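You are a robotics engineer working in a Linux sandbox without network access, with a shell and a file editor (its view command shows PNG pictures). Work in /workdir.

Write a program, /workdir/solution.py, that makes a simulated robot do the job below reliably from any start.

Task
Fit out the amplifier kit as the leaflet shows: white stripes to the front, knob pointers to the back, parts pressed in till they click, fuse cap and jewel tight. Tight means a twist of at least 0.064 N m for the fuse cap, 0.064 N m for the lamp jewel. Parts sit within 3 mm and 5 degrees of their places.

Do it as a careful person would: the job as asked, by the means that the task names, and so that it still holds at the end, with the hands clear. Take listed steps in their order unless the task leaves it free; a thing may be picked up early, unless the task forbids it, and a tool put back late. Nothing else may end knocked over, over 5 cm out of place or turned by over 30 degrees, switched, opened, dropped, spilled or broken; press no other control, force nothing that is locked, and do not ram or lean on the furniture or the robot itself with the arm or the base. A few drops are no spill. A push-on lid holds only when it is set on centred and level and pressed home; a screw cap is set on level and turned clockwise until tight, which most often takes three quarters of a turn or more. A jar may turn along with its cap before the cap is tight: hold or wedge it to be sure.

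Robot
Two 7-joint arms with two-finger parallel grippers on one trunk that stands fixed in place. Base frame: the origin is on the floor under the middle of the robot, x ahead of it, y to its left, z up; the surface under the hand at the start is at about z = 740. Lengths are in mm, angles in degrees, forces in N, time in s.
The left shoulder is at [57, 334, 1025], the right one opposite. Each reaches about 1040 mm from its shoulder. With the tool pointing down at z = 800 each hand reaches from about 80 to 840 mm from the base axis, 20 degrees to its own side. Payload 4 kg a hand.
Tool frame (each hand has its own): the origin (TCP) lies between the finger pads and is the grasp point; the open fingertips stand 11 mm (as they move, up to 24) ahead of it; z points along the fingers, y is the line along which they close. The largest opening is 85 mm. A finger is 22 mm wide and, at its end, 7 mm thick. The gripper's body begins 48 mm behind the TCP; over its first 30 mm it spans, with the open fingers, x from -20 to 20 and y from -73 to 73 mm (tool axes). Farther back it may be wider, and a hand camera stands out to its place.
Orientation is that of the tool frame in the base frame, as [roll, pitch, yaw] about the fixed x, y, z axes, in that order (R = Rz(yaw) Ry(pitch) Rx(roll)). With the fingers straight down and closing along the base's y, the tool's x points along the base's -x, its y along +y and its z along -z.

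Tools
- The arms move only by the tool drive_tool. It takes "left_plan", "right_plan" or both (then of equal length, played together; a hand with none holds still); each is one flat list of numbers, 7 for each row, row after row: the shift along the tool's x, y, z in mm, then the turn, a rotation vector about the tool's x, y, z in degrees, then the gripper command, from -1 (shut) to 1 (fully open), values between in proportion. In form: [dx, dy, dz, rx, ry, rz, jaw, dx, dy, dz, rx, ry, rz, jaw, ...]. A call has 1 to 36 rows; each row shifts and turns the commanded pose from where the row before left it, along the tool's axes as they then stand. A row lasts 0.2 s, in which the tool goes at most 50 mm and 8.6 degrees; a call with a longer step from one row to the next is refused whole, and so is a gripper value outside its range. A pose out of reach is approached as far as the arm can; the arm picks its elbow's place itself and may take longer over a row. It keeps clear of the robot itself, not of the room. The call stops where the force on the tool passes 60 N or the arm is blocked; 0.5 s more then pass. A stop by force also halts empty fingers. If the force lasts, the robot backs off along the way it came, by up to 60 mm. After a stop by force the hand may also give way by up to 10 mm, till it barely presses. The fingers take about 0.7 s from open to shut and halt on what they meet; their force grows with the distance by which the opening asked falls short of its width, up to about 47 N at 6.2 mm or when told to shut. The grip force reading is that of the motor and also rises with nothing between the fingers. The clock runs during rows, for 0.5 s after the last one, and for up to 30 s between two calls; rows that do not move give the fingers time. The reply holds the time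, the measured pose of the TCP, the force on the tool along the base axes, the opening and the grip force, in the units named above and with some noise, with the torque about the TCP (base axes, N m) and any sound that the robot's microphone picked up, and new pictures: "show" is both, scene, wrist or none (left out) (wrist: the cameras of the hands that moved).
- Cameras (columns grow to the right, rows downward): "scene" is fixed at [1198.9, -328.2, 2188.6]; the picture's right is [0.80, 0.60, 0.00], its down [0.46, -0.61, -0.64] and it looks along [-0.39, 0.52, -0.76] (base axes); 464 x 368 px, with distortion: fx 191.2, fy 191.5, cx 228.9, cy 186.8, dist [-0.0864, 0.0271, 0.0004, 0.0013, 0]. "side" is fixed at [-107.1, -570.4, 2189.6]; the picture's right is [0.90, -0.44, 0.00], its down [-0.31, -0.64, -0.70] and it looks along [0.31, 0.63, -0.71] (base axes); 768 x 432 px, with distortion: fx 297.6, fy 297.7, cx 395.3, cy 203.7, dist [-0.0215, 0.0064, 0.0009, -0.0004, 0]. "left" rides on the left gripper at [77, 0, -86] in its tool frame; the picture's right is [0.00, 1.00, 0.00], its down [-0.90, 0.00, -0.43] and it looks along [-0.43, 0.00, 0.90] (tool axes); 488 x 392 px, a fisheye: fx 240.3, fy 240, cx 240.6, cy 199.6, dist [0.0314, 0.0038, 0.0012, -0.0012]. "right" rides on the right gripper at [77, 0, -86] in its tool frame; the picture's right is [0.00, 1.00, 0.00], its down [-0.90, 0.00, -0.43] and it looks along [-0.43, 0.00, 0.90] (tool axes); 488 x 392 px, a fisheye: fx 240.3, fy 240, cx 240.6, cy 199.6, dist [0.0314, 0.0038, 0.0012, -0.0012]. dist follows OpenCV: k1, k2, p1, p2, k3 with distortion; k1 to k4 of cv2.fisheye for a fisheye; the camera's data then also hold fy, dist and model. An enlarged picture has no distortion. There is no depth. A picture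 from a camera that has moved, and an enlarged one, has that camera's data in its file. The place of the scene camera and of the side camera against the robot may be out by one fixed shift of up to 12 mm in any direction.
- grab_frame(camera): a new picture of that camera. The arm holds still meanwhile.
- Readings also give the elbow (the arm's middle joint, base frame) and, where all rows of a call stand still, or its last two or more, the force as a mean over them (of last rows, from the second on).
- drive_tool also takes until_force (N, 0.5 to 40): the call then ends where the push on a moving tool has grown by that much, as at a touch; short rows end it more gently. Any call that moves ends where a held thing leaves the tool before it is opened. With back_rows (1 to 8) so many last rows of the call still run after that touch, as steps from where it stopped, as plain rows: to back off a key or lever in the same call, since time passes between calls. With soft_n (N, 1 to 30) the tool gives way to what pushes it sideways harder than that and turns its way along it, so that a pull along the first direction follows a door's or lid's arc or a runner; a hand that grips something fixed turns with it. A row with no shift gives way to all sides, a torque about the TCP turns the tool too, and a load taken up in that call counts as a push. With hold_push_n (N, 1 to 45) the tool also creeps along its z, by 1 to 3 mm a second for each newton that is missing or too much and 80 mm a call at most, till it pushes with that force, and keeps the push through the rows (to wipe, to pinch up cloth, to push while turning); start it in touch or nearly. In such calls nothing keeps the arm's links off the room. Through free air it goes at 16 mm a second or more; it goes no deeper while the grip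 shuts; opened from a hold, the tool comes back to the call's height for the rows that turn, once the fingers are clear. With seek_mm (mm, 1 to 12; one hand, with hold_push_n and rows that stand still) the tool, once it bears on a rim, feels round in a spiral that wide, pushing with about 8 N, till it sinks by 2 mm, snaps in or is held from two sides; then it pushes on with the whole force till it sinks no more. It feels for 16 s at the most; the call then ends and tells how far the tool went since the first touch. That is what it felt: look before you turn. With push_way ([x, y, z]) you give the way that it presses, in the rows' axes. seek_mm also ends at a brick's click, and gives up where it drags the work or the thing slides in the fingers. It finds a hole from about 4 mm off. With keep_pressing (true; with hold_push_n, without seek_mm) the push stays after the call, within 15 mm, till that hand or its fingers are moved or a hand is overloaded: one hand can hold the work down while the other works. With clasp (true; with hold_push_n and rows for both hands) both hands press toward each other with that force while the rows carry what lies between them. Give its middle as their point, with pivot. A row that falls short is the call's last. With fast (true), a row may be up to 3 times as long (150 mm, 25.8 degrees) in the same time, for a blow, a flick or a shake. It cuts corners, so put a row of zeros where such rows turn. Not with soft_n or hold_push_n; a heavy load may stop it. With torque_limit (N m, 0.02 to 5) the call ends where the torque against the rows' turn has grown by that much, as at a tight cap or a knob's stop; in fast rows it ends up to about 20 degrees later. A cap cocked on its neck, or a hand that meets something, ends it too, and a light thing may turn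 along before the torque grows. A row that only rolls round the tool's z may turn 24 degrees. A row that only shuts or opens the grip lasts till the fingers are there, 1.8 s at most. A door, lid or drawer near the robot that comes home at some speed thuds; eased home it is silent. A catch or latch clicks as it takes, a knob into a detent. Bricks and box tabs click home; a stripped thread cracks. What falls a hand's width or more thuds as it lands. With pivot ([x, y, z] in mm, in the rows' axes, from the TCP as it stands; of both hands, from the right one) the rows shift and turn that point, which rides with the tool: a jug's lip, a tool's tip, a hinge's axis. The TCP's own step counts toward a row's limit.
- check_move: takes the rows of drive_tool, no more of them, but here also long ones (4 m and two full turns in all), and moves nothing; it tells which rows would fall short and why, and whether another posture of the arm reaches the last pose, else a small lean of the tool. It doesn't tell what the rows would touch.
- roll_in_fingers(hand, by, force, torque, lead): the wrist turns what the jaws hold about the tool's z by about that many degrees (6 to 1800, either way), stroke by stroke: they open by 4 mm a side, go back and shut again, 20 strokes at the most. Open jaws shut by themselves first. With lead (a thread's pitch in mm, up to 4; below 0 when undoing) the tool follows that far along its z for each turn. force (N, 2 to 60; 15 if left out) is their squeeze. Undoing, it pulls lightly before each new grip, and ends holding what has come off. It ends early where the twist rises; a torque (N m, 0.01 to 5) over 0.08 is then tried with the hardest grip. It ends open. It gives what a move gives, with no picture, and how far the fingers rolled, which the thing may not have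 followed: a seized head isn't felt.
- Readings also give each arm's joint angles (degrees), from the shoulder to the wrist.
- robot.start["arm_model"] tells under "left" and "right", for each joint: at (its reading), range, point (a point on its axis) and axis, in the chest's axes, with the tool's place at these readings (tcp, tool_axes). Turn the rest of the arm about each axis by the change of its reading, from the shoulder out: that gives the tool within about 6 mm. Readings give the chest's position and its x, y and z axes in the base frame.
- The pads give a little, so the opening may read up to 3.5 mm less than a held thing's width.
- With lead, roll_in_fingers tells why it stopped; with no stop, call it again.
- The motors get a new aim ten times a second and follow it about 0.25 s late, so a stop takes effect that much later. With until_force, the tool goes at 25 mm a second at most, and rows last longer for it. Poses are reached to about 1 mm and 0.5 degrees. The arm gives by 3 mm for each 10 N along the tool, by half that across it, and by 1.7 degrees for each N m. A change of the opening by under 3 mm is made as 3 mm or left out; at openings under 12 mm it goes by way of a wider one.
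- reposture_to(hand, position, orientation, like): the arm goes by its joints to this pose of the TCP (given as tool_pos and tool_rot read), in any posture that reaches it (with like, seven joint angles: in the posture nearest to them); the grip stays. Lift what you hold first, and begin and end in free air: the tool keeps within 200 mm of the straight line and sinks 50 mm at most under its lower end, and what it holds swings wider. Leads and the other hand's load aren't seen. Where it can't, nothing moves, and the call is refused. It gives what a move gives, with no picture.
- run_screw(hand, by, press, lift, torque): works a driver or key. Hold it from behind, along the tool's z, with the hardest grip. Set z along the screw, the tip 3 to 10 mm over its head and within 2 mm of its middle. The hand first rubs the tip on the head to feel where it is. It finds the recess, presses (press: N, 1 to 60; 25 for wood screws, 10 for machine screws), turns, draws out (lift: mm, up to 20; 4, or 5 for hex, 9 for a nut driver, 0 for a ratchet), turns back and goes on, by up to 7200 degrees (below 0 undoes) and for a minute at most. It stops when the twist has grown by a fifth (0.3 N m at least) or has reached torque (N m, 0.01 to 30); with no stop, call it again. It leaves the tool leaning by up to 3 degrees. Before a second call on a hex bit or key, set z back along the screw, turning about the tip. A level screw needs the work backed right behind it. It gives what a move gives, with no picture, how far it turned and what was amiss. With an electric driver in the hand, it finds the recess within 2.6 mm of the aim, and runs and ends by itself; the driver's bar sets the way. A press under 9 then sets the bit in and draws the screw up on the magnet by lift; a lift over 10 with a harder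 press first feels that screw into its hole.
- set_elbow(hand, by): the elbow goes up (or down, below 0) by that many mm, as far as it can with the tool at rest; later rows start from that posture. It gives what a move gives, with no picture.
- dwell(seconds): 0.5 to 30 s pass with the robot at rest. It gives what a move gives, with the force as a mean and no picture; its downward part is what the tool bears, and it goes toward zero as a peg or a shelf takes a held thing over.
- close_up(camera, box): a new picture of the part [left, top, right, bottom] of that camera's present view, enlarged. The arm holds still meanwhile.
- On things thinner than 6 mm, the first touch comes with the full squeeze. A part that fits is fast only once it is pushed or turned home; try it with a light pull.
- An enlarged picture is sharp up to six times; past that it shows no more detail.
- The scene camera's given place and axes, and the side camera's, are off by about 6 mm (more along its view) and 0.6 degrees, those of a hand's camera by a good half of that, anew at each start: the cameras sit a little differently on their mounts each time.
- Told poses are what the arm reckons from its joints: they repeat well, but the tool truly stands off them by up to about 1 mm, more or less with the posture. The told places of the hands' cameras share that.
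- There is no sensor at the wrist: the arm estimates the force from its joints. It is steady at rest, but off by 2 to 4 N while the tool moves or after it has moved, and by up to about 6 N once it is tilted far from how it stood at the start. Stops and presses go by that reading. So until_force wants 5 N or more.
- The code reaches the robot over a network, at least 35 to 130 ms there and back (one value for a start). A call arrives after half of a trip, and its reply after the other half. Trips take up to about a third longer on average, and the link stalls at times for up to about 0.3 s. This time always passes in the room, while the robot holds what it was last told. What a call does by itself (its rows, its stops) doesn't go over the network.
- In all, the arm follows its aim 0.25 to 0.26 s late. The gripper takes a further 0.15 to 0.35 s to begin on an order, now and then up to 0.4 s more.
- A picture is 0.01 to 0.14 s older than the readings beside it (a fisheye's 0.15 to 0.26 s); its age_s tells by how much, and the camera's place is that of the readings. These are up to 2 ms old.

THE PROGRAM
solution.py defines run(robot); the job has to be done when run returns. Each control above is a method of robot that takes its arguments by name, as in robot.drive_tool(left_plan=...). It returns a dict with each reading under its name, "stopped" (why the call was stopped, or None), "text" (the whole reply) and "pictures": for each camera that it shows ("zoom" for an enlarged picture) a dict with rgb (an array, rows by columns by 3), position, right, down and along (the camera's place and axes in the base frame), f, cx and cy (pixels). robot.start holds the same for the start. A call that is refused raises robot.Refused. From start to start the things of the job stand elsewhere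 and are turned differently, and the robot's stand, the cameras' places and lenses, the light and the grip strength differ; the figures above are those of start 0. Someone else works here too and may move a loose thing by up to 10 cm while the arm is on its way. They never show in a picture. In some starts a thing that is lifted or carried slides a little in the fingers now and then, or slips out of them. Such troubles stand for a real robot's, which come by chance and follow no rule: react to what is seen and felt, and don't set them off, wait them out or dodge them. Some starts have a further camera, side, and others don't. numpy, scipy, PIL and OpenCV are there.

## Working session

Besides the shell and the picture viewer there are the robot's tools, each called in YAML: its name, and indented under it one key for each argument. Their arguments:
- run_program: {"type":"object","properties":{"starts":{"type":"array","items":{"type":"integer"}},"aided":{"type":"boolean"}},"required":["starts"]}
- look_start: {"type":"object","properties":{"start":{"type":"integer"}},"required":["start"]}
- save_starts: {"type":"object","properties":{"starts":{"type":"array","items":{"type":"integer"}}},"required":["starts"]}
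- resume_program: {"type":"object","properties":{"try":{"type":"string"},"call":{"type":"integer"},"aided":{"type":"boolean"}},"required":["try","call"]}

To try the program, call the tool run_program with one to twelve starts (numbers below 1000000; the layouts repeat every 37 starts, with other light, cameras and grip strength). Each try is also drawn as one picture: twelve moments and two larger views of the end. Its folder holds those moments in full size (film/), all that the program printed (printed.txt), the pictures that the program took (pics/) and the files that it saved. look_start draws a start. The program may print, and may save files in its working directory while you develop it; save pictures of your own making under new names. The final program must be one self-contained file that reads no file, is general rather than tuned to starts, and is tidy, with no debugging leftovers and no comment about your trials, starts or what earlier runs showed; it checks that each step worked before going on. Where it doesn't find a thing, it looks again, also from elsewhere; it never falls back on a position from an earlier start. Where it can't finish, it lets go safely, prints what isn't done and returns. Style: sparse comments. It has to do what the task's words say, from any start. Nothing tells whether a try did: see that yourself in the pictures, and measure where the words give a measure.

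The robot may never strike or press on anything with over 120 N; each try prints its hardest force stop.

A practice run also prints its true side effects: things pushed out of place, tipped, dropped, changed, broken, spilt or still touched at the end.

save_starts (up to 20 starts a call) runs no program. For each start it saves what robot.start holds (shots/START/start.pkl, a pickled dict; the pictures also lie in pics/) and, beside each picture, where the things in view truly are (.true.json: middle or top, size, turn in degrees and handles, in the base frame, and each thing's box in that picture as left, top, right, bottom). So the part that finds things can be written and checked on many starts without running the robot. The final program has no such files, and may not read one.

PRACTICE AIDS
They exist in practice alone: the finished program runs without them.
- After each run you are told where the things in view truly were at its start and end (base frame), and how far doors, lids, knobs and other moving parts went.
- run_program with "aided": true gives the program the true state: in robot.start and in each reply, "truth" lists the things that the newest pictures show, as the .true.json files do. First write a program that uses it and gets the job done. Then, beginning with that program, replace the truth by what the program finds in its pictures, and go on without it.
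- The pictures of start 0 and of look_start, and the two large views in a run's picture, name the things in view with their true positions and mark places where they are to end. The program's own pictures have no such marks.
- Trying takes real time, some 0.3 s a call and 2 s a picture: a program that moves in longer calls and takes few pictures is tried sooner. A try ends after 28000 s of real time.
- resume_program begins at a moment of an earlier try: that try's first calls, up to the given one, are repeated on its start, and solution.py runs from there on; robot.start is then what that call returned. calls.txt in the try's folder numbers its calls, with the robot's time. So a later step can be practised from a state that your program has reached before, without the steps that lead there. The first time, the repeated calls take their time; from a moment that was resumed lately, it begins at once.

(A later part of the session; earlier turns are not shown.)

```bash
cd /workdir; cat src/a_base.py src/g_job.py
```

```text
"""Fits out the amplifier kit: finds the parts with the hand cameras and seats them in the leaflet's order."""
from collections import Counter
from contextlib import suppress
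from dataclasses import dataclass, replace
from functools import cached_property, lru_cache
from itertools import product

import cv2
import numpy as np
from scipy.optimize import least_squares
from scipy.spatial.transform import Rotation
from scipy.stats import theilslopes

UP = np.array([0., 0., 1.])
TABLE, TRAY_FLOOR, TRAY_RIM, BLOCK_TOP, STAND_TOP, DECK, SOCKET_TOP = 740., 746., 750., 757.5, 762., 796., 811.
BOARD, PITCH, RIM, SPIGOT = 100., 66., 6., 12.
HALVES = dict(chassis=np.array([200., 100.]), block=BOARD, tray=BOARD)


@dataclass
class Kind:
    """A part as a solid of revolution, with heights counted from its lower end."""
    walls: list         # (from height, radius, to height, radius, colour)
    face: tuple         # colour of the top, its dome's height and radius, radius of a ring on it
    clear: float        # how well its outline agrees with a clear picture of it
    grips: tuple        # heights at which it can be held, the best first
    width: float        # between the fingers
    lowest: float       # height that a fingertip has to stay above
    rim: float          # height at which its lower end meets its place
    seat: float         # height of its lower end when home
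    count: int = 1
    plug: bool = False
    keyed: bool = False

    @property
    def length(self):
        return self.walls[-1][2] + self.face[1]

    @property
    def radius(self):
        return max(max(w[1], w[3]) for w in self.walls)

    @property
    def rest(self):
        """Lying on a level surface: the height of its middle, and the slope of its axis."""
        middle, points = self.length / 2, [w[k:k + 2] for w in self.walls for k in (0, 2)]
        return max((r0 + (r1 - r0) * (middle - z0) / (z1 - z0), (r1 - r0) / (z1 - z0))
                   for (z0, r0), (z1, r1) in product(points, points) if z0 < middle < z1)


KINDS = {
    'rectifier': Kind([(12, 16, 37.5, 16, 'orange'), (37.5, 14.5, 67, 21.5, 'glass'), (67, 21.5, 84, 14.5, 'glass'),
                       (84, 14.5, 94, 14.5, 'glass')],
                      ('metal', 10, 14.2, 0), 0.47, (68, 75, 60, 30), 43, 40, 811, 797.8, 1, True, True),
    'output': Kind([(12, 16, 37.5, 16, 'black'), (37.5, 18.5, 89, 18.5, 'glass')],
                   ('metal', 9.5, 18, 0), 0.36, (70, 82, 55, 42), 37, 40, 811, 797.8, 2, True, True),
    'capacitor': Kind([(12, 16.5, 24, 16.5, 'black'), (24, 16.5, 74, 16.5, 'green')],
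                      ('metal', 0, 0, 13), 0.45, (55, 66, 42, 30), 33, 26, 811, 797.8, 2, True, True),
    'preamp': Kind([(12, 14.5, 31.5, 14.5, 'red'), (31.5, 13.5, 63, 13.5, 'glass')],
                   ('metal', 9, 13, 0), 0.45, (50, 59, 42, 30), 27, 33, 811, 797.8, 4, True, True),
    'shield': Kind([(0, 18.5, 80, 18.5, 'metal')], ('metal', 0, 0, 8), 0.5, (64, 72, 48, 32, 18), 37, 30, 811, 796, 4),
    'fuse': Kind([(0, 3.15, 6, 3.15, 'metal'), (6, 3, 26, 3, 'glass'), (26, 3.15, 32, 2.9, 'metal')],
                 ('metal', 0, 0, 0), 0.35, (27,), 6.3, 17.5, 812, 796),
    'cap': Kind([(0, 11.5, 35.5, 11.5, 'black')], ('black', 0, 0, 0), 0.45, (27, 18), 23, 12, 812, 799),
    'jewel': Kind([(0, 12, 14, 12, None)], ('red', 6, 9.5, 0), 0.6, (10,), 24, 1.5, 803, 799),
    'knob': Kind([(0, 13, 3, 13, 'cream'), (3, 9.7, 18, 9.7, 'cream')],
                 ('cream', 0, 0, 0), 0.55, (13,), 19.3, 3.8, 810, 798, 4, keyed=True),
}

# Places in the chassis frame (x along it, y to its back), grouped as the leaflet's steps.
STEPS = [
    [('rectifier', -72, 64), ('output', 0, 64), ('output', 72, 64)],
    [('capacitor', -160, -8), ('capacitor', 160, -8)],
    [('preamp', x, -4) for x in (-90, -30, 30, 90)],
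    [('shield', x, -4) for x in (-90, -30, 30, 90)],
    [('fuse', -162, -70)],
    [('cap', -162, -70), ('jewel', 162, -70)],
    [('knob', x, -66) for x in (-90, -30, 30, 90)],
]
PLACES = [place for step in STEPS for place in step]
PRESSED, SCREWED = ('rectifier', 'output', 'capacitor', 'preamp', 'shield', 'knob'), ('cap', 'jewel')
COVERS = {'shield': 'preamp', 'cap': 'fuse'}
SOCKETS = np.array([place[1:] for step in STEPS[:3] for place in step], float)


def rot(axis, degrees):
    return Rotation.from_rotvec(np.multiply.outer(degrees, axis), degrees=True).as_matrix()


def unit(v):
    return v / (np.linalg.norm(v, axis=-1, keepdims=True) + 1e-9)


def heading(degrees):
    a = np.radians(degrees)
    return np.stack([np.cos(a), np.sin(a), 0 * a], -1)


def bearing(v):
    return np.degrees(np.arctan2(v[..., 1], v[..., 0]))


def wrap(degrees):
    return (degrees + 180) % 360 - 180


def grid(*axes):
    return np.stack(np.meshgrid(*axes, indexing='ij'), -1).reshape(-1, len(axes)).astype(float)


def ramp(x, zero, one):
    return np.clip((x - zero) / (one - zero), 0, 1)


# ---------------------------------------------------------------- the job

class Job(Station):
    def __init__(self, robot):
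        super().__init__(robot)
        self.astray = {}            # where parts that have gone were last seen, by name
        self.source = None          # the held part as it was before it was taken
        self.reseated = Counter()

    def work(self):
        """Goes through the places in the leaflet's order, and back to any that comes undone."""
        steps, troubles = Counter(), Counter()
        while places := [place for place in PLACES if self.is_due(place) and steps[place] < 40 and troubles[place] < 7]:
            place = places[0]
            steps[place] += 1
            try:
                self.advance(place)
            except (Trouble, self.robot.Refused) as trouble:
                print(f'{place[0]}: {trouble}')
                troubles[place] += 1
                with suppress(Trouble, self.robot.Refused):
                    self.recover()
            for part in self.shaken:
                if not self.is_covered(part):
                    part.fast, part.mark = False, None
            self.shaken = []

    def is_covered(self, part):
        return any(self.bench.at((cover, *part.home[1:])) for cover in COVERS if COVERS[cover] == part.name)

    def is_done(self, place):
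        part = self.bench.at(place)
        if not (part and part.score and part.fast) or part.kind.keyed and part.mark is None:
            return False
        return abs(self.turn_wanted(part)) < (3 if self.reseated[place] < 3 else 4.5)

    def is_due(self, place):
        name, x, y = place
        return not self.is_done(place) and (name not in COVERS or self.is_done((COVERS[name], x, y)))

    def advance(self, place):
        part = self.bench.at(place)
        if not part:
            self.fetch(self.bench.target(place))
        elif not part.score or part.kind.keyed and part.mark is None:
            self.inspect(part)
        elif part.name in SCREWED:
            self.screw(part)
        elif part.name in PRESSED:
            self.reseat(part)
        else:
            part.fast = True

    def turn_wanted(self, part):
        return wrap(self.bench.chassis.yaw - 90 - bearing(part.mark)) if part.kind.keyed else 0

    def inspect(self, part):
        """Looks at a part whose pose is in doubt or whose mark is not known."""
        if part.score:
            self.find_mark(part)
            if part.mark is None:
                self.doubt(part, 'its mark is not to be seen')
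            return
        seen = self.examine(part)
        self.bench.parts.remove(part)
        self.bench.admit([seen], 0.85 if np.linalg.norm(seen.middle - part.middle) > 5 else 0.42 if part.home else 0.55)
        if seen not in self.bench.parts:
            self.astray[part.name] = part.middle

    def doubt(self, part, why, *failures):
        part.score, part.failures = 0, part.failures + failures
        raise Trouble(why)

    def fetch(self, target):
        """Does the next thing that brings a loose part nearer to the target."""
        bench, name = self.bench, target.name
        loose = [part for part in bench.parts if part.name == name and not part.home]
        unsure = [part for part in bench.parts if not part.score and not part.home]
        unsure += [part for part in loose if part.upright and part.kind.keyed and part.mark is None]
        if unsure:
            return self.inspect(unsure[0])
        if self.astray:
            return self.look_for(*self.astray.popitem())
        if not loose:
            self.look_for(name, (bench.block if target.kind.plug else bench.tray).origin)
            if not any(part.name == name and not part.home for part in bench.parts):
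                raise Trouble('none is to be seen')
            return None
        leg = cheapest(plan_leg(bench, part, target) for part in loose if part.upright)
        for part in sorted(loose, key=lambda part: not in_the_open(bench, part)):
            if leg.cost > 8 * REGRIP and not part.upright:
                leg = cheapest([leg, plan_leg(bench, part, target)])
        for part in loose:
            if leg.cost > 10 * REGRIP:
                leg = cheapest([leg, replace(room := plan_room(bench, part), cost=room.cost + 8 * REGRIP)])
        if not leg.part:
            self.doubt(loose[0], 'no grip reaches it')
        return self.drag(leg) if leg.dragged else self.carry(leg)

    def hover(self, hand, p, R):
        """Goes to just above the pose, clear of everything."""
        self.go(hand, p + UP * headroom(hand.shape, p[None], R[None], self.bench.obstacles(), 16), R)

    def reach_for(self, hand, part, hold, spin):
        """Brings the open fingers down round the part, after a last look at it."""
        def pose():
            return tuple(x[0, 0] for x in tool_poses(part, hold[None], [spin]))
        hand.opening = part.kind.width + PLAY
        try:
            self.hover(hand, *pose())
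        except Trouble as trouble:
            self.doubt(part, str(trouble), pose())
        fit = fitted(part, [hand.look(part.middle, part.kind.length + 40)], (0.5, 0.25))
        if fit.score > 0.42:
            part.foot, part.axis = (part.foot + fit.foot) / 2, unit(part.axis + fit.axis)
        elif not part.home:
            self.doubt(part, 'it is not where it was', pose())
        p, R = pose()
        entry = p - R[:, 2] * (0 if part.upright else hold[1] + 6)
        hand.settle(np.r_[entry[:2], hand.p[2]], R)
        stopped = hand.drive(hand.rows([(entry, R), (p, R)]), 2, until_force=8)
        if stopped and np.linalg.norm(hand.p - p) < 12:
            hand.move(p, R, 3, until_force=8)
        if np.linalg.norm(hand.p - p) > 3:
            self.doubt(part, 'the fingers met something on the way down', pose())

    def take(self, hand, part, hold, spin):
        self.reach_for(hand, part, hold, spin)
        held = part.moved(-hand.p @ hand.R, hand.R.T)
        hand.grip(0)
        if not hand.closed_on(part):
            self.doubt(part, f'the fingers closed to {hand.width} mm', (hand.p, hand.R))
        hand.held = replace(held, foot=held.foot * (1, 0, 1), axis=unit(held.axis * (1, 0, 1)))
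        self.bench.parts.remove(part)
        self.source = part

    def release(self, hand, part):
        """Leaves the part where it is."""
        self.bench.parts.append(part)
        hand.held = None
        hand.grip(max(hand.width, part.kind.width) + PLAY)
        hand.rise(self.bench.obstacles())

    def carry(self, leg):
        hand = self.hands[leg.hand]
        self.take(hand, leg.part, leg.hold, leg.spin)
        self.source.failures += ((hand.p, hand.R),)
        self.put(hand, leg.goal)

    def drag(self, leg):
        """Slides a lying part a little way, between fingers that only just close on it."""
        hand, part, shift = self.hands[leg.hand], leg.part, leg.goal.foot - leg.part.foot
        self.reach_for(hand, part, leg.hold, leg.spin)
        hand.grip(part.kind.width - 2.5)
        start = hand.p
        hand.move(start + shift + 0.5 * UP, stride=5, until_force=12)
        self.bench.parts.remove(part)
        self.release(hand, replace(part, foot=part.foot + (hand.p - start) * (1, 1, 0), score=0,
                                   failures=part.failures + ((start, hand.R),)))
        self.check_near(part.middle)

    def check_hold(self, hand):
        """Follows the held part's mark, where the camera sees it, in case it has turned in the fingers."""
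        part = hand.carried
        if not hand.closed_on(part):
            raise Trouble('it slipped out of the fingers')
        if part.kind.keyed and part.upright and self.source.upright:
            mark = clear_mark(part, [hand.look(part.middle, part.kind.length + 40)], 22)
            if mark is not None and mark @ part.mark > 0.9:
                hand.held.mark = mark @ hand.R

    def aim(self, hand, goal):
        """The goal, corrected by where this hand's camera sees, and saw, the sockets and dials round it."""
        fresh = self.note_misses(hand, hand.look(goal.foot, 240))
        if not hand.misses:
            return goal
        points, misses = np.array(hand.misses).transpose(1, 0, 2)
        weights = 0.8 ** np.arange(len(points))[::-1] / (1 + (np.linalg.norm(points - goal.foot, axis=1) / 60) ** 2)
        weights[:len(points) - fresh] *= 0.3
        return replace(goal, foot=goal.foot + weights @ misses / weights.sum())

    def put(self, hand, goal):
        """Carries the held part to the goal, sets it in, and presses it home if that is its place."""
        self.hover(hand, *hand.pose_for(goal))
        height, self.clicked = hand.p[2], False
        for spiral in (3, 6, 10):
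            self.check_hold(hand)
            aimed = self.aim(hand, goal) if goal.home else goal
            p, R = hand.pose_for(aimed)
            hand.settle(np.r_[p[:2], height], R)
            if self.set_in(hand, aimed, min(spiral, goal.kind.radius)):
                break
            hand.settle(np.r_[hand.p[:2], height], R, 10)
        else:
            raise Trouble('it does not go in')
        if goal.home and goal.name in PRESSED:
            self.press(hand, goal)
        else:
            in_hole = goal.upright and (goal.kind.plug or goal.name == 'fuse')
            self.release(hand, replace(goal, mark=None, fast=bool(goal.home) and goal.name == 'fuse',
                                       score=float(in_hole or bool(goal.home))))

    def set_in(self, hand, goal, spiral):
        """Lets the held part down into its place, feeling round if it catches; tells whether it got there."""
        def gap():
            return hand.carried.foot[2] - goal.foot[2]
        p, R = hand.pose_for(goal)
        if goal.home:
            depth = goal.kind.rim - goal.kind.seat
        else:
            depth = SPIGOT * (goal.upright and (goal.name == 'fuse' or goal.foot[2] < self.bench.level(goal.foot) - 6))
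        hand.touch_down(p + (depth + 5) * UP, R, 45)
        hand.touch_down(p - 15 * UP, R, 2.5)
        if not hand.closed_on(goal):
            raise Trouble('it slipped out of the fingers')
        if gap() > depth + SLIDE + 6:
            return False
        first = gap()
        if goal.name == 'shield' and depth:
            hand.peck(p, R, depth)
        elif depth:
            for _ in range(3):
                before = gap()
                if before < 0.6 * depth and goal.name != 'fuse':    # the fuse is as low beside its holder
                    break
                if not hand.seek(spiral):
                    return False
                if before - gap() < 2:
                    break
        if depth and gap() > depth - 2 and (goal.name in COVERS or first - gap() < 0.6 * depth) and not self.clicked:
            return False
        hand.held.foot = hand.held.foot + (1 - gap()) * UP @ hand.R
        return True

    def press(self, hand, goal):
        """Turns the held part, which stands in its place, till its mark is true, and presses it till it clicks."""
        self.check_hold(hand)
        part = hand.carried
        if abs(self.turn_wanted(part)) > 1:
            R = rot(UP, self.turn_wanted(part))
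            hand.move(part.foot + R @ (hand.p - part.foot), R @ hand.R)
        for force in (25, 35, 45, 45):
            if not self.clicked:
                hand.push(force)
        if not self.clicked:
            hand.drive([np.r_[-2.5 * UP @ hand.R, 0, 0, 0]] * 3, 2)
        hand.push(5)
        if self.shaken and goal.name in COVERS:
            raise Trouble('the valve under it has come loose')
        if not self.clicked:
            raise Trouble('it does not click')
        goal = replace(goal, mark=None, score=1)
        self.release(hand, goal)
        goal.fast = self.clicked

    def reseat(self, part):
        """Draws a part that is loose or turned off its seat, and puts it in anew."""
        index, hold, spin, _ = plan_strokes(self.bench, part, [10], facing=True)
        hand = self.hands[index]
        self.reseated[part.home] += 1
        self.take(hand, part, hold, spin - 5)
        self.pull(hand)
        self.put(hand, self.bench.target(part.home))

    def pull(self, hand):
        start, hand.pulling = hand.p, True
        for _ in range(12):
            if hand.p[2] < start[2] + 5:
                hand.drive([np.r_[2 * UP @ hand.R, 0, 0, 0]] * 2, 2)
                self.log('  pull', hand.p - start, hand.reading('wrist_force'))
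        hand.pulling = False

    def screw(self, part):
        """Turns the part clockwise, stroke by stroke, till the fingers slip on it."""
        index, hold, spin, sweep = plan_strokes(self.bench, part, (20, 30, 45, 60, 90, 120))
        hand = self.hands[index]
        self.reach_for(hand, part, hold, spin)
        poses = list(zip(*(x[0] for x in tool_poses(part, hold[None], np.linspace(spin, spin - sweep, 7)))))

        def stroke(poses, readings):
            total, step = 0, 6 // readings
            for k in range(0, 6, step):
                hand.pass_through(poses[k + 1:k + step + 1] if hold[0] else [poses[k + step]], 0, poses[k])
                lever = np.cross(hand.p - part.foot, hand.reading('wrist_force')) / 1000
                total += (hand.reading('wrist_torque') + lever)[2]
            return total / readings
        tight = 0
        for _ in range(int(2200 / sweep)):
            hand.grip(0)
            if not hand.closed_on(part):
                self.doubt(part, f'the fingers closed to {hand.width} mm')
            readings = 6 if tight else 2
            torque = stroke(poses, readings)
            hand.grip(part.kind.width + PLAY)
            torque -= stroke(poses[::-1], readings)
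            self.log('stroke', part.name, _ * sweep, sweep, hold[0], readings, round(torque, 2))
            tight = tight + 1 if torque > 0.15 else 0
            if tight == 3:
                part.fast = True
                return
        self.doubt(part, 'it does not come tight')

    def let_go(self):
        """Puts back what a hand still holds, or else sets it down on the mat, and draws the open hands up."""
        for hand in self.hands:
            with suppress(Trouble, self.robot.Refused):
                if hand.opening == 0:
                    hand.drive([], 4)
                if hand.held and hand.closed_on(hand.held) and not self.source.home:
                    self.put(hand, self.source)
                    self.bench.parts[-1].mark = None
            with suppress(Trouble, self.robot.Refused):
                if hand.held and hand.closed_on(hand.held) and not self.source.home:
                    spot = free_spots(self.bench, None, np.r_[430, 300 * hand.side, TABLE], 1)[0]
                    self.hover(hand, hand.p + spot - hand.carried.middle, hand.R)
            with suppress(Trouble, self.robot.Refused):
                if hand.held and hand.closed_on(hand.held):
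                    hand.touch_down(hand.p - 250 * UP, hand.R, 45)
                    self.release(hand, replace(hand.carried, mark=None, score=0, fast=False))
                elif hand.held:
                    self.astray[hand.held.name] = hand.carried.middle
                if hand.opening == 0:
                    hand.held = None
                    hand.grip(hand.width + PLAY)
                hand.rise(self.bench.obstacles())

    def recover(self):
        points = [hand.p for hand in self.hands if hand.held or hand.p[2] < 940]
        self.let_go()
        for point in points:
            self.check_near(point)

    def log(self, *args):
        pass


def run(robot):
    job = Job(robot)
    try:
        job.survey()
        job.work()
    except (Trouble, robot.Refused) as trouble:
        print(trouble)
    finally:
        job.let_go()
        for hand in job.hands:
            with suppress(Trouble, robot.Refused):
                job.park(hand)
    for name, x, y in PLACES:
        if not job.is_done((name, x, y)):
            print(f'Not done: the {name} at {x}, {y} mm on the chassis')
```

```bash
cd /workdir; cat src/d_arm.py src/e_plan.py
```

```text
# ---------------------------------------------------------------- the arms

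SHOULDER, UPPER_ARM, FOREARM, WRIST, REACH = np.array([60., 332., 1025.]), 420.8, 314.4, 309.5, 728.
JOINT_LIMITS = np.array([175, 126, 175, 145, 175, 117, 175])
SLIDE = 18.    # how far a held part may have slid along the fingers
CAMERA, ACROSS, DOWN = np.array([77., 0., -86.]), np.array([0., 1., 0.]), np.diag([1., -1., -1.])


def attitude(yaw, lean):
    """The tool pointing down with its camera toward `yaw`, then leant by a level rotation vector."""
    return Rotation.from_rotvec(lean, degrees=True).as_matrix() @ rot(UP, yaw) @ DOWN


def yaw_and_lean(R):
    lean = unit(np.cross(-UP, R[:, 2])) * np.degrees(np.arccos(np.clip(-R[2, 2], -1, 1)))
    return bearing(rot(lean, -1) @ R[:, 0]), lean


def joints(side, p, R, swivel=30.):
    """Joint angles for tool poses, and how far the wrist is from the shoulder."""
    mirror = np.array([1., side, 1.])
    R = R * mirror[:, None] * mirror
    to_wrist = p * mirror - WRIST * R[:, :, 2] - SHOULDER
    far = np.linalg.norm(to_wrist, axis=1)
    u, length = unit(to_wrist), np.clip(far, 120, 734)[:, None]
    v = unit(UP - u * u[:, 2:])
    k = (UPPER_ARM ** 2 - FOREARM ** 2 + length ** 2) / (2 * length)
    elbow = k * u + np.sqrt(UPPER_ARM ** 2 - k ** 2) * (heading(swivel)[0] * v + heading(swivel)[1] * np.cross(v, u))
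    q, frame = [], np.eye(3)
    for link in (unit(elbow), unit(length * u - elbow), R[:, :, 2]):
        local = (link[:, None] @ frame)[:, 0]
        q += [bearing(local), np.degrees(np.arccos(np.clip(local[:, 2], -1, 1)))]
        frame = frame @ rot(UP, q[-2]) @ rot(ACROSS, q[-1])
    return np.stack([-q[0], *q[1:], bearing((-R[:, None, :, 0] @ frame)[:, 0])], 1), far


def penalty(x, least, enough):
    return np.where(x < least, np.inf, ramp(x, enough, least) ** 2)


def strain(side, p, R):
    """The cost of holding tool poses: infinite out of reach, small well within it."""
    q, far = joints(side, p, R)
    room = (JOINT_LIMITS - abs(q)).min(1)
    return (8 * penalty(REACH - far, 0, 30) + 15 * penalty(room, 6, 25) + 15 * penalty(far, 300, 400)
            + 15 * penalty(q[:, 5], 12, 30))


def within_reach(side, p, R):
    """The poses, drawn level toward the shoulder where they are too far from it."""
    to_wrist = p - WRIST * R[:, :, 2] - SHOULDER * (1, side, 1)
    spare = np.sqrt(np.maximum(REACH ** 2 - to_wrist[:, 2] ** 2, 1)) - np.hypot(*to_wrist.T[:2])
    return p + np.minimum(spare, 0)[:, None] * unit(to_wrist * (1, 1, 0))


def fingertip(width):
    return np.interp(width, (0, 20, 40, 60, 85), (24, 24.2, 22.9, 19, 11))


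def hand_shape(width, play=0.):
    """The gripper, opened by `play` beyond that width, as balls (x, y, z, radius) in the tool frame."""
    h, tip = (width + play) / 2, fingertip(width)
    finger = np.vstack([
        grid(np.linspace(-11, 11, 5), (h, h + 7), [tip], [0]), grid((-11, 11), (h, h + 7), tip - np.r_[6, 13, 24], [0]),
        grid((-7, 0, 7), [h + 13], tip - np.r_[7, 20, 33], [0]), grid((-7, 7), (h + 10, h + 23), [tip - 46], [7.5]),
        grid((-12, 12), [h / 2 + 6], [-42], [7]), grid((-7, 7), [h / 2 + 40], [-45], [8]),
        grid((-13, 13), (10, 22), [-55], [7]), grid((-8, 8), (12, 34, 56), [-68], [13]),
        [(-40, 9, -92, 14), (58, 25, -150, 28)]])
    body = np.vstack([grid([0], [0], np.arange(-125, -350, -45), [48]), [(86, 0, -98, 21), (55, 0, -105, 20)]])
    return np.vstack([finger, finger * (1, -1, 1, 1), body])


def distances(balls, p, R, obstacles, margin):
    """For each obstacle near the balls at those poses: their distances beside it and above it, and their radii."""
    x, y, z = (p[:, :, None] + R @ balls[:, :3].T).astype(np.float32).transpose(1, 0, 2)
    size = balls[:, 3].astype(np.float32)
    low, bounds = (z - size).min(0), np.array([(x - size).min(), (y - size).min(), (x + size).max(), (y + size).max()])
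    for cx, cy, yaw, hx, hy, radius, top in np.asarray(obstacles, np.float32):
        near, reach = low < top + margin, np.hypot(hx, hy) + radius + margin
        if near.any() and bounds[0] - reach < cx < bounds[2] + reach and bounds[1] - reach < cy < bounds[3] + reach:
            c, s, _ = heading(yaw)
            u, v = x[:, near] - cx, y[:, near] - cy
            beside = np.hypot(np.maximum(abs(c * u + s * v) - hx, 0), np.maximum(abs(c * v - s * u) - hy, 0)) - radius
            yield np.maximum(beside, 0), z[:, near] - top, size[near]


def crowding(balls, p, R, obstacles, least=1., enough=9.):
    """The cost of coming straight down to the poses: infinite where something is in the way."""
    cost = np.zeros(len(p))
    for beside, above, size in distances(balls, p, R, obstacles, enough):
        cost += penalty((np.hypot(beside, np.maximum(above, 0)) - size).min(1), least, enough) ** 2
    return 30 * cost


def headroom(balls, p, R, obstacles, margin):
    """How far the poses have to rise to pass over everything."""
    return max([0.] + [np.where(beside - size < margin, margin + size - above, 0).max()
                       for beside, above, size in distances(balls, p, R, obstacles, margin)])


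class Trouble(Exception):
    """A step did not go as planned."""


class Hand:
    def __init__(self, job, index):
        self.job, self.robot, self.index = job, job.robot, index
        self.name, self.side = (('left', 1), ('right', -1))[index]
        self.lens, self.camera = self.robot.start['pictures'][self.name], Camera()
        self.opening = float(self.reading('grip_width'))
        self.held = None            # the part between the fingers, in the tool frame
        self.pulling = False        # it is drawing that part off its seat
        self.misses = []            # (point, how far from it this hand's camera saw the landmark there)

    def reading(self, key):
        return np.array(self.job.reply[f'{self.name}_{key}'], float)

    @property
    def p(self):
        return self.reading('tool_pos')

    @property
    def R(self):
        return Rotation.from_euler('xyz', self.reading('tool_rot'), degrees=True).as_matrix()

    @property
    def width(self):
        return float(self.reading('grip_width'))

    @property
    def shape(self):
        balls = hand_shape(max(self.width, self.opening))
        if self.held:
            radius, length = self.held.kind.radius, self.held.kind.length
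            centres = self.held.foot + np.linspace(0.6 * radius, length - 0.6 * radius, 8)[:, None] * self.held.axis
            centres = np.vstack([centres, centres[::7] + (0, 0, SLIDE)])
            balls = np.vstack([balls, np.c_[centres, np.full(10, radius)]])
        return balls

    @property
    def carried(self):
        return self.held.moved(self.p, self.R)

    def distance(self, part):
        gaps = distances(self.shape, self.p[None], self.R[None], part.obstacles(), 1000)
        return min((np.hypot(beside, np.maximum(above, 0)) - size).min() for beside, above, size in gaps)

    def closed_on(self, part):
        return 2 * min(wall[1] for wall in part.kind.walls) - 3.5 < self.width < 2 * part.kind.radius + 2.5

    def pose_for(self, goal):
        """The tool pose that brings the held part there."""
        R = goal.frame @ self.held.frame.T
        return goal.foot - R @ self.held.foot, R

    def rows(self, poses, stride=45., swing=8., start=None):
        """Rows that lead from the start, or the present pose, through the poses."""
        (p, R), rows = start or (self.p, self.R), []
        for p1, R1 in poses:
            turn = Rotation.from_matrix(R.T @ R1).as_rotvec(degrees=True)
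            roll = np.linalg.norm(np.r_[p1 - p, turn[:2]]) < 1e-6
            n = int(max(np.linalg.norm(p1 - p) / stride, np.linalg.norm(turn) / (23 if roll else swing))) + 1
            rows += [np.r_[(p1 - p) / n @ R @ rot(turn, i / n), turn / n] for i in range(n)]
            p, R = p1, R1
        return rows

    def plan(self, rows):
        jaw = np.clip(self.opening / 42.5 - 1, -1, 1)
        return {f'{self.name}_plan': [round(float(x), 5) for row in rows for x in (*row, jaw)]}

    def drive(self, rows, still=0, **options):
        """Plays the rows; tells why they were cut short, if they were."""
        rows = list(rows) + [np.zeros(6)] * still
        for i in range(0, len(rows), 36):
            self.job.note(self.robot.drive_tool(**self.plan(rows[i:i + 36]), **options))
            if self.job.reply['stopped']:
                break
        return self.job.reply['stopped']

    def move(self, p, R=None, stride=45., still=2, **options):
        return self.drive(self.rows([(p, self.R if R is None else R)], stride), still, **options)

    def is_at(self, p, R, within):
        return np.linalg.norm(self.p - p) < within and np.linalg.norm(self.R - R) < 0.018 * within

    def settle(self, p, R, stride=45.):
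        for _ in range(2):
            if self.move(p, R, stride):
                raise Trouble(f"the {self.name} hand was stopped: {self.job.reply['stopped']}")
            if self.is_at(p, R, 1.2):
                return
        if not self.is_at(p, R, 3):
            raise Trouble(f'the {self.name} hand falls short of its pose')

    def grip(self, opening):
        self.opening = opening
        self.drive([], 2)

    def push(self, force, **options):
        """Presses straight down with that force; the push stays till a lighter one eases it."""
        return self.drive([], 8, hold_push_n=force, push_way=(-UP @ self.R).tolist(), **options)

    def seek(self, spiral):
        """Feels round under a light push; tells whether the held part sank or is held from two sides."""
        found = self.push(10, seek_mm=spiral)
        self.push(4)
        return 'two sides' in str(found) or self.job.clicked

    def touch_down(self, p, R, stride):
        return self.move(p, R, stride, 0, until_force=8)

    def peck(self, p, R, depth):
        """Sets the held part down lightly, each time where its place most likely is, till it sinks in."""
        shifts = grid(*[np.arange(-5, 5.1, 0.25)] * 2, [0])
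        odds = np.exp(-(shifts ** 2).sum(1) / 6)
        for _ in range(30):
            gap = self.p[2] - p[2]
            if gap < depth - 2:
                return
            ruled_out = 2. if gap > 2 * depth else 0.7
            odds *= ramp(np.linalg.norm((p + shifts - self.p)[:, :2], axis=1), -0.1, 1.4 * ruled_out) ** 2
            aim = p + shifts[odds.argmax()]
            self.drive(self.rows([(self.p + 4 * UP, self.R), (aim + (gap + 4) * UP, R)]), 1)
            self.touch_down(aim - 10 * UP, R, 2.5)

    def rise(self, obstacles):
        """Draws slowly straight up till the hand and its load are clear of everything."""
        for _ in range(3):
            p, R = self.p[None], self.R[None]
            lift = headroom(self.shape, p, R, obstacles, 16)
            line = within_reach(self.side, np.linspace(p[0], p[0] + lift * UP, int(lift / 15) + 2), R)
            if lift > 4:
                self.pass_through([(point, R[0]) for point in line[1:]])

    def route(self, p, R, obstacles, margin):
        """The better of the two ways round to a pose, as level waypoints above everything."""
        (yaw0, lean0), (yaw1, lean1), routes = yaw_and_lean(self.R), yaw_and_lean(R), []
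        short = wrap(yaw1 - yaw0)
        for turn in (short, short - np.copysign(360, short)):
            n = int(max(np.linalg.norm(p - self.p) / 44, np.hypot(turn, np.linalg.norm(lean1 - lean0)) / 7.8)) + 2
            t = np.linspace(0, 1, n)[:, None]
            ps, Rs = self.p + t * (p - self.p), attitude(yaw0 + t[:, 0] * turn, lean0 + t * (lean1 - lean0))
            ps[:, 2] = max(p[2], self.p[2])
            for _ in range(2):
                ps[:, 2] += headroom(self.shape, within_reach(self.side, ps, Rs), Rs, obstacles, margin)
            ps = within_reach(self.side, ps, Rs)
            q, _ = joints(self.side, ps, Rs)
            routes.append((1e3 * (abs(np.diff(q[:, 6])).max() > 180) + n + ps[0, 2] / 20, ps, Rs))
        return min(routes, key=lambda route: route[0])[1:]

    def travel(self, p, R, obstacles):
        """Up, across and straight down to the pose."""
        self.rise(obstacles)
        ps, Rs = self.route(p, R, obstacles, 22)
        up, down = (np.linspace(a, (*a[:2], ps[0, 2]), int((ps[0, 2] - a[2]) / 45) + 2) for a in (self.p, p))
        up, down = ([(a, b) for a in within_reach(self.side, line, b[None])[1:]]
                    for line, b in ((up, self.R), (down[::-1], R)))
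        poses = up + list(zip(ps, Rs)) + down[:-1] + [(p, R)]
        poses.insert(len(up) + len(ps), (ps[-1], R))
        if not self.can_follow(poses):
            self.pass_through(up)
            ps, _ = self.route(p, R, obstacles, 75)
            self.pass_through([(ps[0], self.R)])
            self.reposture(ps[-1], R)
            poses = [(ps[-1], R)] + down[:-1] + [(p, R)]
        self.pass_through(poses)
        if not self.is_at(p, R, 2):
            self.settle(p, R)

    def can_follow(self, poses):
        rows = self.rows(poses[::-len(poses) // 30][::-1], 4000, 180)
        return 'fall short' not in self.robot.check_move(**self.plan(rows))['text']

    def pass_through(self, poses, still=2, start=None):
        if self.drive(self.rows(poses, 49, 8.5, start), still):
            raise Trouble(f"the {self.name} hand was stopped: {self.job.reply['stopped']}")

    def reposture(self, p, R):
        like = joints(self.side, p[None], R[None])[0][0]
        try:
            self.job.note(self.robot.reposture_to(
                hand=self.name, position=p.tolist(), like=like.tolist(),
                orientation=Rotation.from_matrix(R).as_euler('xyz', degrees=True).tolist()))
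        except self.robot.Refused as refusal:
            raise Trouble(f'the {self.name} arm cannot get there: {refusal}')

    def pixel(self, points):
        """Where points of the tool frame lie in the hand camera's fisheye picture."""
        c = (points - CAMERA) @ np.array([[0, 1, 0], [-0.903, 0, -0.429], [-0.429, 0, 0.903]]).T
        angle = np.arctan2(np.hypot(c[..., 0], c[..., 1]), c[..., 2])[..., None]
        radius = self.lens['f'] * angle * (1 + self.lens['dist'][0] * angle ** 2)
        return (self.lens['cx'], self.lens['cy']) + radius * unit(c[..., :2])

    def shoot(self, box):
        rows, columns = self.lens['rgb'].shape[:2]
        box = np.clip(box, 0, (columns - 1, rows - 1) * 2).astype(int).tolist()
        return View(self.robot.close_up(camera=self.name, box=box)['pictures']['zoom'], self.camera)

    def look(self, point, size):
        """An enlarged picture of the space `size` mm across round the point."""
        local = (point - self.p) @ self.R
        half = np.clip(self.lens['f'] * np.arctan(size / 2 / np.linalg.norm(local - CAMERA)), 40, 160)
        middle = np.clip(self.pixel(local), half, np.array(self.lens['rgb'].shape[1::-1]) - 1 - half)
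        return self.shoot(np.r_[middle - half, middle + half])

    def look_wide(self):
        """An enlarged picture of all that the fingers leave free."""
        u, v = self.pixel(np.array([0, 0, fingertip(self.width) + 12]))
        return self.shoot((u - v / 2 - 10, 0, u + v / 2 + 10, v + 20))


# ---------------------------------------------------------------- choosing grips

SPINS = np.arange(0., 360, 5)
SPIN_SUMS = np.add.outer(np.arange(len(SPINS)), np.arange(len(SPINS))) % len(SPINS)
PLAY, REGRIP = 8., 14.


def holds_for(kind, upright, shallow=False):
    """Rows of (tilt against the part's axis, reach of the fingertips past it, height on the part, cost)."""
    tilts, heights, depths = range(-40, 41, 4), kind.grips[:1], (20, 9)
    if not upright:
        tilts, heights = [s * t for s in (-1, 1) for t in range(30, 121, 6)], kind.grips
        depths = kind.radius * np.array((0.15, 0, -0.15, -0.3) if shallow else (0.6, 0.45, 0.3))
    rows = set()
    for tilt, height in product(tilts, heights):
        c, s, _ = heading(abs(tilt))
        lowest = kind.lowest if upright or not kind.plug else SPIGOT + 2
        room = min((height - lowest - 11 * s) / max(c, 0.01), 56 - (kind.length - height) * c - kind.radius * s)
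        for depth in {min(depth, room) for depth in depths}:
            if depth >= min(2.5 if upright else 4, *depths):
                cost = 0.3 * abs(tilt) * upright + abs(height - kind.grips[0]) / 6 + 9 * np.exp(-depth / 6)
                rows.add((tilt, depth, height, cost))
    return np.array(sorted(rows))


def tool_poses(part, holds, spins):
    """The tool's poses on the part, by hold and spin about the part's axis."""
    depth, height = holds.T[1:3, :, None, None]
    R = part.frame @ rot(UP, spins) @ DOWN @ rot(ACROSS, -holds[:, 0])[:, None]
    return part.foot + height * part.axis + (depth - fingertip(part.kind.width)) * R[..., 2], R


def grip_costs(part, holds, obstacles):
    """The cost of having a hand on the part, by hand, hold and spin."""
    p, R = tool_poses(part, holds, SPINS)
    costs, chosen = np.full((2, *p.shape[:2]), np.inf, np.float32), R[..., 2, 2] < -0.3
    p, R = p[chosen], R[chosen]
    reach = np.array([strain(side, p, R) + 0.3 * strain(side, p + 90 * UP, R) for side in (1, -1)])
    able = np.isfinite(reach).any(0)
    if able.any():
        reach[:, able] += crowding(hand_shape(part.kind.width, PLAY), p[able], R[able], obstacles)
    for failed_p, failed_R in part.failures:
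        reach += 40 * ramp(np.linalg.norm(p - failed_p, axis=1) + 40 * np.linalg.norm(R - failed_R, axis=(1, 2)), 20, 4)
    costs[:, chosen] = reach
    return costs


@dataclass
class Leg:
    """One carry: which hand holds which part how, and the pose that it is brought to."""
    cost: float
    part: Part = None
    goal: Part = None
    hand: int = 0
    hold: np.ndarray = None
    spin: float = 0.
    dragged: bool = False


class Carries:
    """The ways of taking hold of a part where it is."""

    def __init__(self, part, obstacles, shallow=False):
        holds = holds_for(part.kind, part.upright, shallow)
        costs = grip_costs(part, holds, obstacles) + holds[:, 3:].astype(np.float32)
        best = np.argsort(costs.min((0, 2)))[:80]
        self.part, self.obstacles, self.holds, self.costs = part, obstacles, holds[best], costs[:, best]

    def totals(self, goal):
        """The costs of carries to the goal, by hand, hold, turn of the part about its axis, and spin."""
        end = grip_costs(goal, self.holds, self.obstacles)
        if goal.home:    # from the front, the camera sees stripe and dials
            end += ramp(abs(wrap(SPINS)), 15, 45) * (5 if goal.kind.plug else 1.5)
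        return self.costs[:, :, None] + end[:, :, SPIN_SUMS]

    def leg(self, goal, extra):
        """The cheapest carry to the goal, with an extra cost for each turn."""
        totals = self.totals(goal) + np.reshape(extra, (-1, 1)).astype(np.float32)
        hand, hold, turn, spin = np.unravel_index(totals.argmin(), totals.shape)
        goal = replace(goal, mark=rot(goal.axis, SPINS[turn]) @ goal.frame[:, 0])
        return Leg(totals[hand, hold, turn, spin], self.part, goal, int(hand), self.holds[hold], SPINS[spin])


def cheapest(legs):
    return min([Leg(np.inf), *legs], key=lambda leg: leg.cost)


def free_spots(bench, part, near, count):
    """Clear places on the mat in front of the kit, the nearest first."""
    spots = grid(np.arange(320, 601, 40), np.arange(-540, 541, 45), [TABLE + 3])
    spots = spots[np.isfinite(crowding(np.array([[0, 0, 76, 75.]]), spots, np.eye(3),
                                       [row[:6] + (900,) for row in bench.obstacles(part) if row[6] > TABLE]))]
    picked = []
    for spot in sorted(spots - 3 * UP, key=lambda spot: np.linalg.norm(spot - near)):
        if len(picked) < count and all(np.linalg.norm(spot - other) > 110 for other in picked):
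            picked.append(spot)
    return picked


def stops_for(bench, part, near):
    """Places where the part can stand for a while."""
    if part.kind.plug:
        stops = [Part(part.name, hole, UP) for hole in holes_of(bench.block)]
        return [stop for stop in stops if not any(stop.overlaps(other) for other in bench.parts if other is not part)]
    if part.name == 'fuse':
        return [Part('fuse', bench.stand.at(0, 0, TRAY_FLOOR), UP)]
    return [Part(part.name, spot, UP) for spot in free_spots(bench, part, near, 5)]


def plan_leg(bench, part, target):
    """The next carry on the part's cheapest way home: straight there, or by way of stops for a new grip."""
    carries, legs, stops = Carries(part, bench.obstacles(part)), [], []
    if part.upright or part.name == 'fuse':
        legs.append(carries.leg(target, np.where(part.kind.keyed * SPINS > 0, np.inf, 0)))
        if legs[0].cost < REGRIP + 8:
            return legs[0]
    for stop in stops_for(bench, part, (part.foot + target.foot) / 2):
        onward = Carries(stop, carries.obstacles).totals(target).min((0, 1, 3))
        onward = np.roll(onward[::-1], 1) if part.kind.keyed and part.upright else onward.min()
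        stops.append((stop, REGRIP + np.minimum(onward, 150)))
    legs += [carries.leg(*stop) for stop in stops]
    if not part.upright and cheapest(legs).cost > 4 * REGRIP:
        for spot, yaw in product(free_spots(bench, part, np.r_[430, 0.7 * part.foot[1], TABLE], 1), range(0, 360, 45)):
            rest = Carries(laid(part.name, spot, yaw), carries.obstacles)
            legs.append(carries.leg(rest.part, 2.5 * REGRIP + cheapest(rest.leg(*stop) for stop in stops).cost))
    if part.lying and cheapest(legs).cost > 6 * REGRIP and not in_the_open(bench, part):
        legs += plan_drags(bench, part)
    return cheapest(legs)


def in_the_open(bench, part):
    return any(np.linalg.norm((spot - part.middle)[:2]) < 25 for spot in free_spots(bench, part, part.middle, 1))


def plan_drags(bench, part):
    """Short shifts of a lying part, by a shallow grip, to where a firm one has room."""
    obstacles, legs = bench.obstacles(part), []
    shallow, firm = Carries(part, obstacles, True), holds_for(part.kind, False)[::5]
    body = np.c_[np.outer(np.linspace(0.1, 0.9, 6) * part.kind.length, part.axis), np.full(6, 0.85 * part.kind.radius)]
    walls = [row for row in obstacles if row[6] > bench.level(part.middle)]
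    for way in heading(bearing(part.axis) + np.arange(0., 360, 30)):
        path = [replace(part, foot=part.foot + way * far) for far in (12, 24, 36)]
        if np.isfinite(crowding(body, np.array([step.foot for step in path]), np.eye(3), walls)).all():
            totals = shallow.costs + np.max([grip_costs(step, shallow.holds, obstacles) for step in path], 0) / 2
            hand, hold, spin = np.unravel_index(totals.argmin(), totals.shape)
            onward = (grip_costs(path[-1], firm, obstacles) + firm[:, 3:]).min()
            legs.append(Leg(4 * REGRIP + totals.min() / 2 + min(onward, 100), part, path[-1], int(hand),
                            shallow.holds[hold], SPINS[spin], True))
    return legs


def plan_room(bench, part):
    """A carry that takes the nearest loose neighbour out of the part's way."""
    def apart(other):
        return np.linalg.norm((other.middle - part.middle)[:2])
    for other in sorted(bench.parts, key=apart):
        if other is not part and other.upright and not other.home and apart(other) < 110:
            carries = Carries(other, bench.obstacles(other))
            leg = cheapest(carries.leg(stop, 0) for stop in stops_for(bench, other, other.foot) if apart(stop) > 110)
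            if leg.part:
                return leg
    return Leg(np.inf)


def plan_strokes(bench, part, ranges, facing=False):
    """The hand, hold, first spin and range of spins that turn the part in its place most easily."""
    holds = holds_for(part.kind, True)
    costs = grip_costs(part, holds, bench.obstacles(part)) + holds[:, 3:] + facing * ramp(abs(wrap(SPINS)), 15, 60) * 8
    best = (np.inf,)
    for steps in np.array(ranges) // 5:
        worst = costs[:, :, SPIN_SUMS[:steps + 1]].max(2) + 200 / steps
        hand, hold, spin = np.unravel_index(worst.argmin(), worst.shape)
        best = min(best, (worst[hand, hold, spin], int(hand), hold, SPINS[spin] + SPINS[steps], SPINS[steps]))
    if not np.isfinite(best[0]):
        raise Trouble(f'no hand can turn the {part.name}')
    return best[1], holds[best[2]], best[3], best[4]
```

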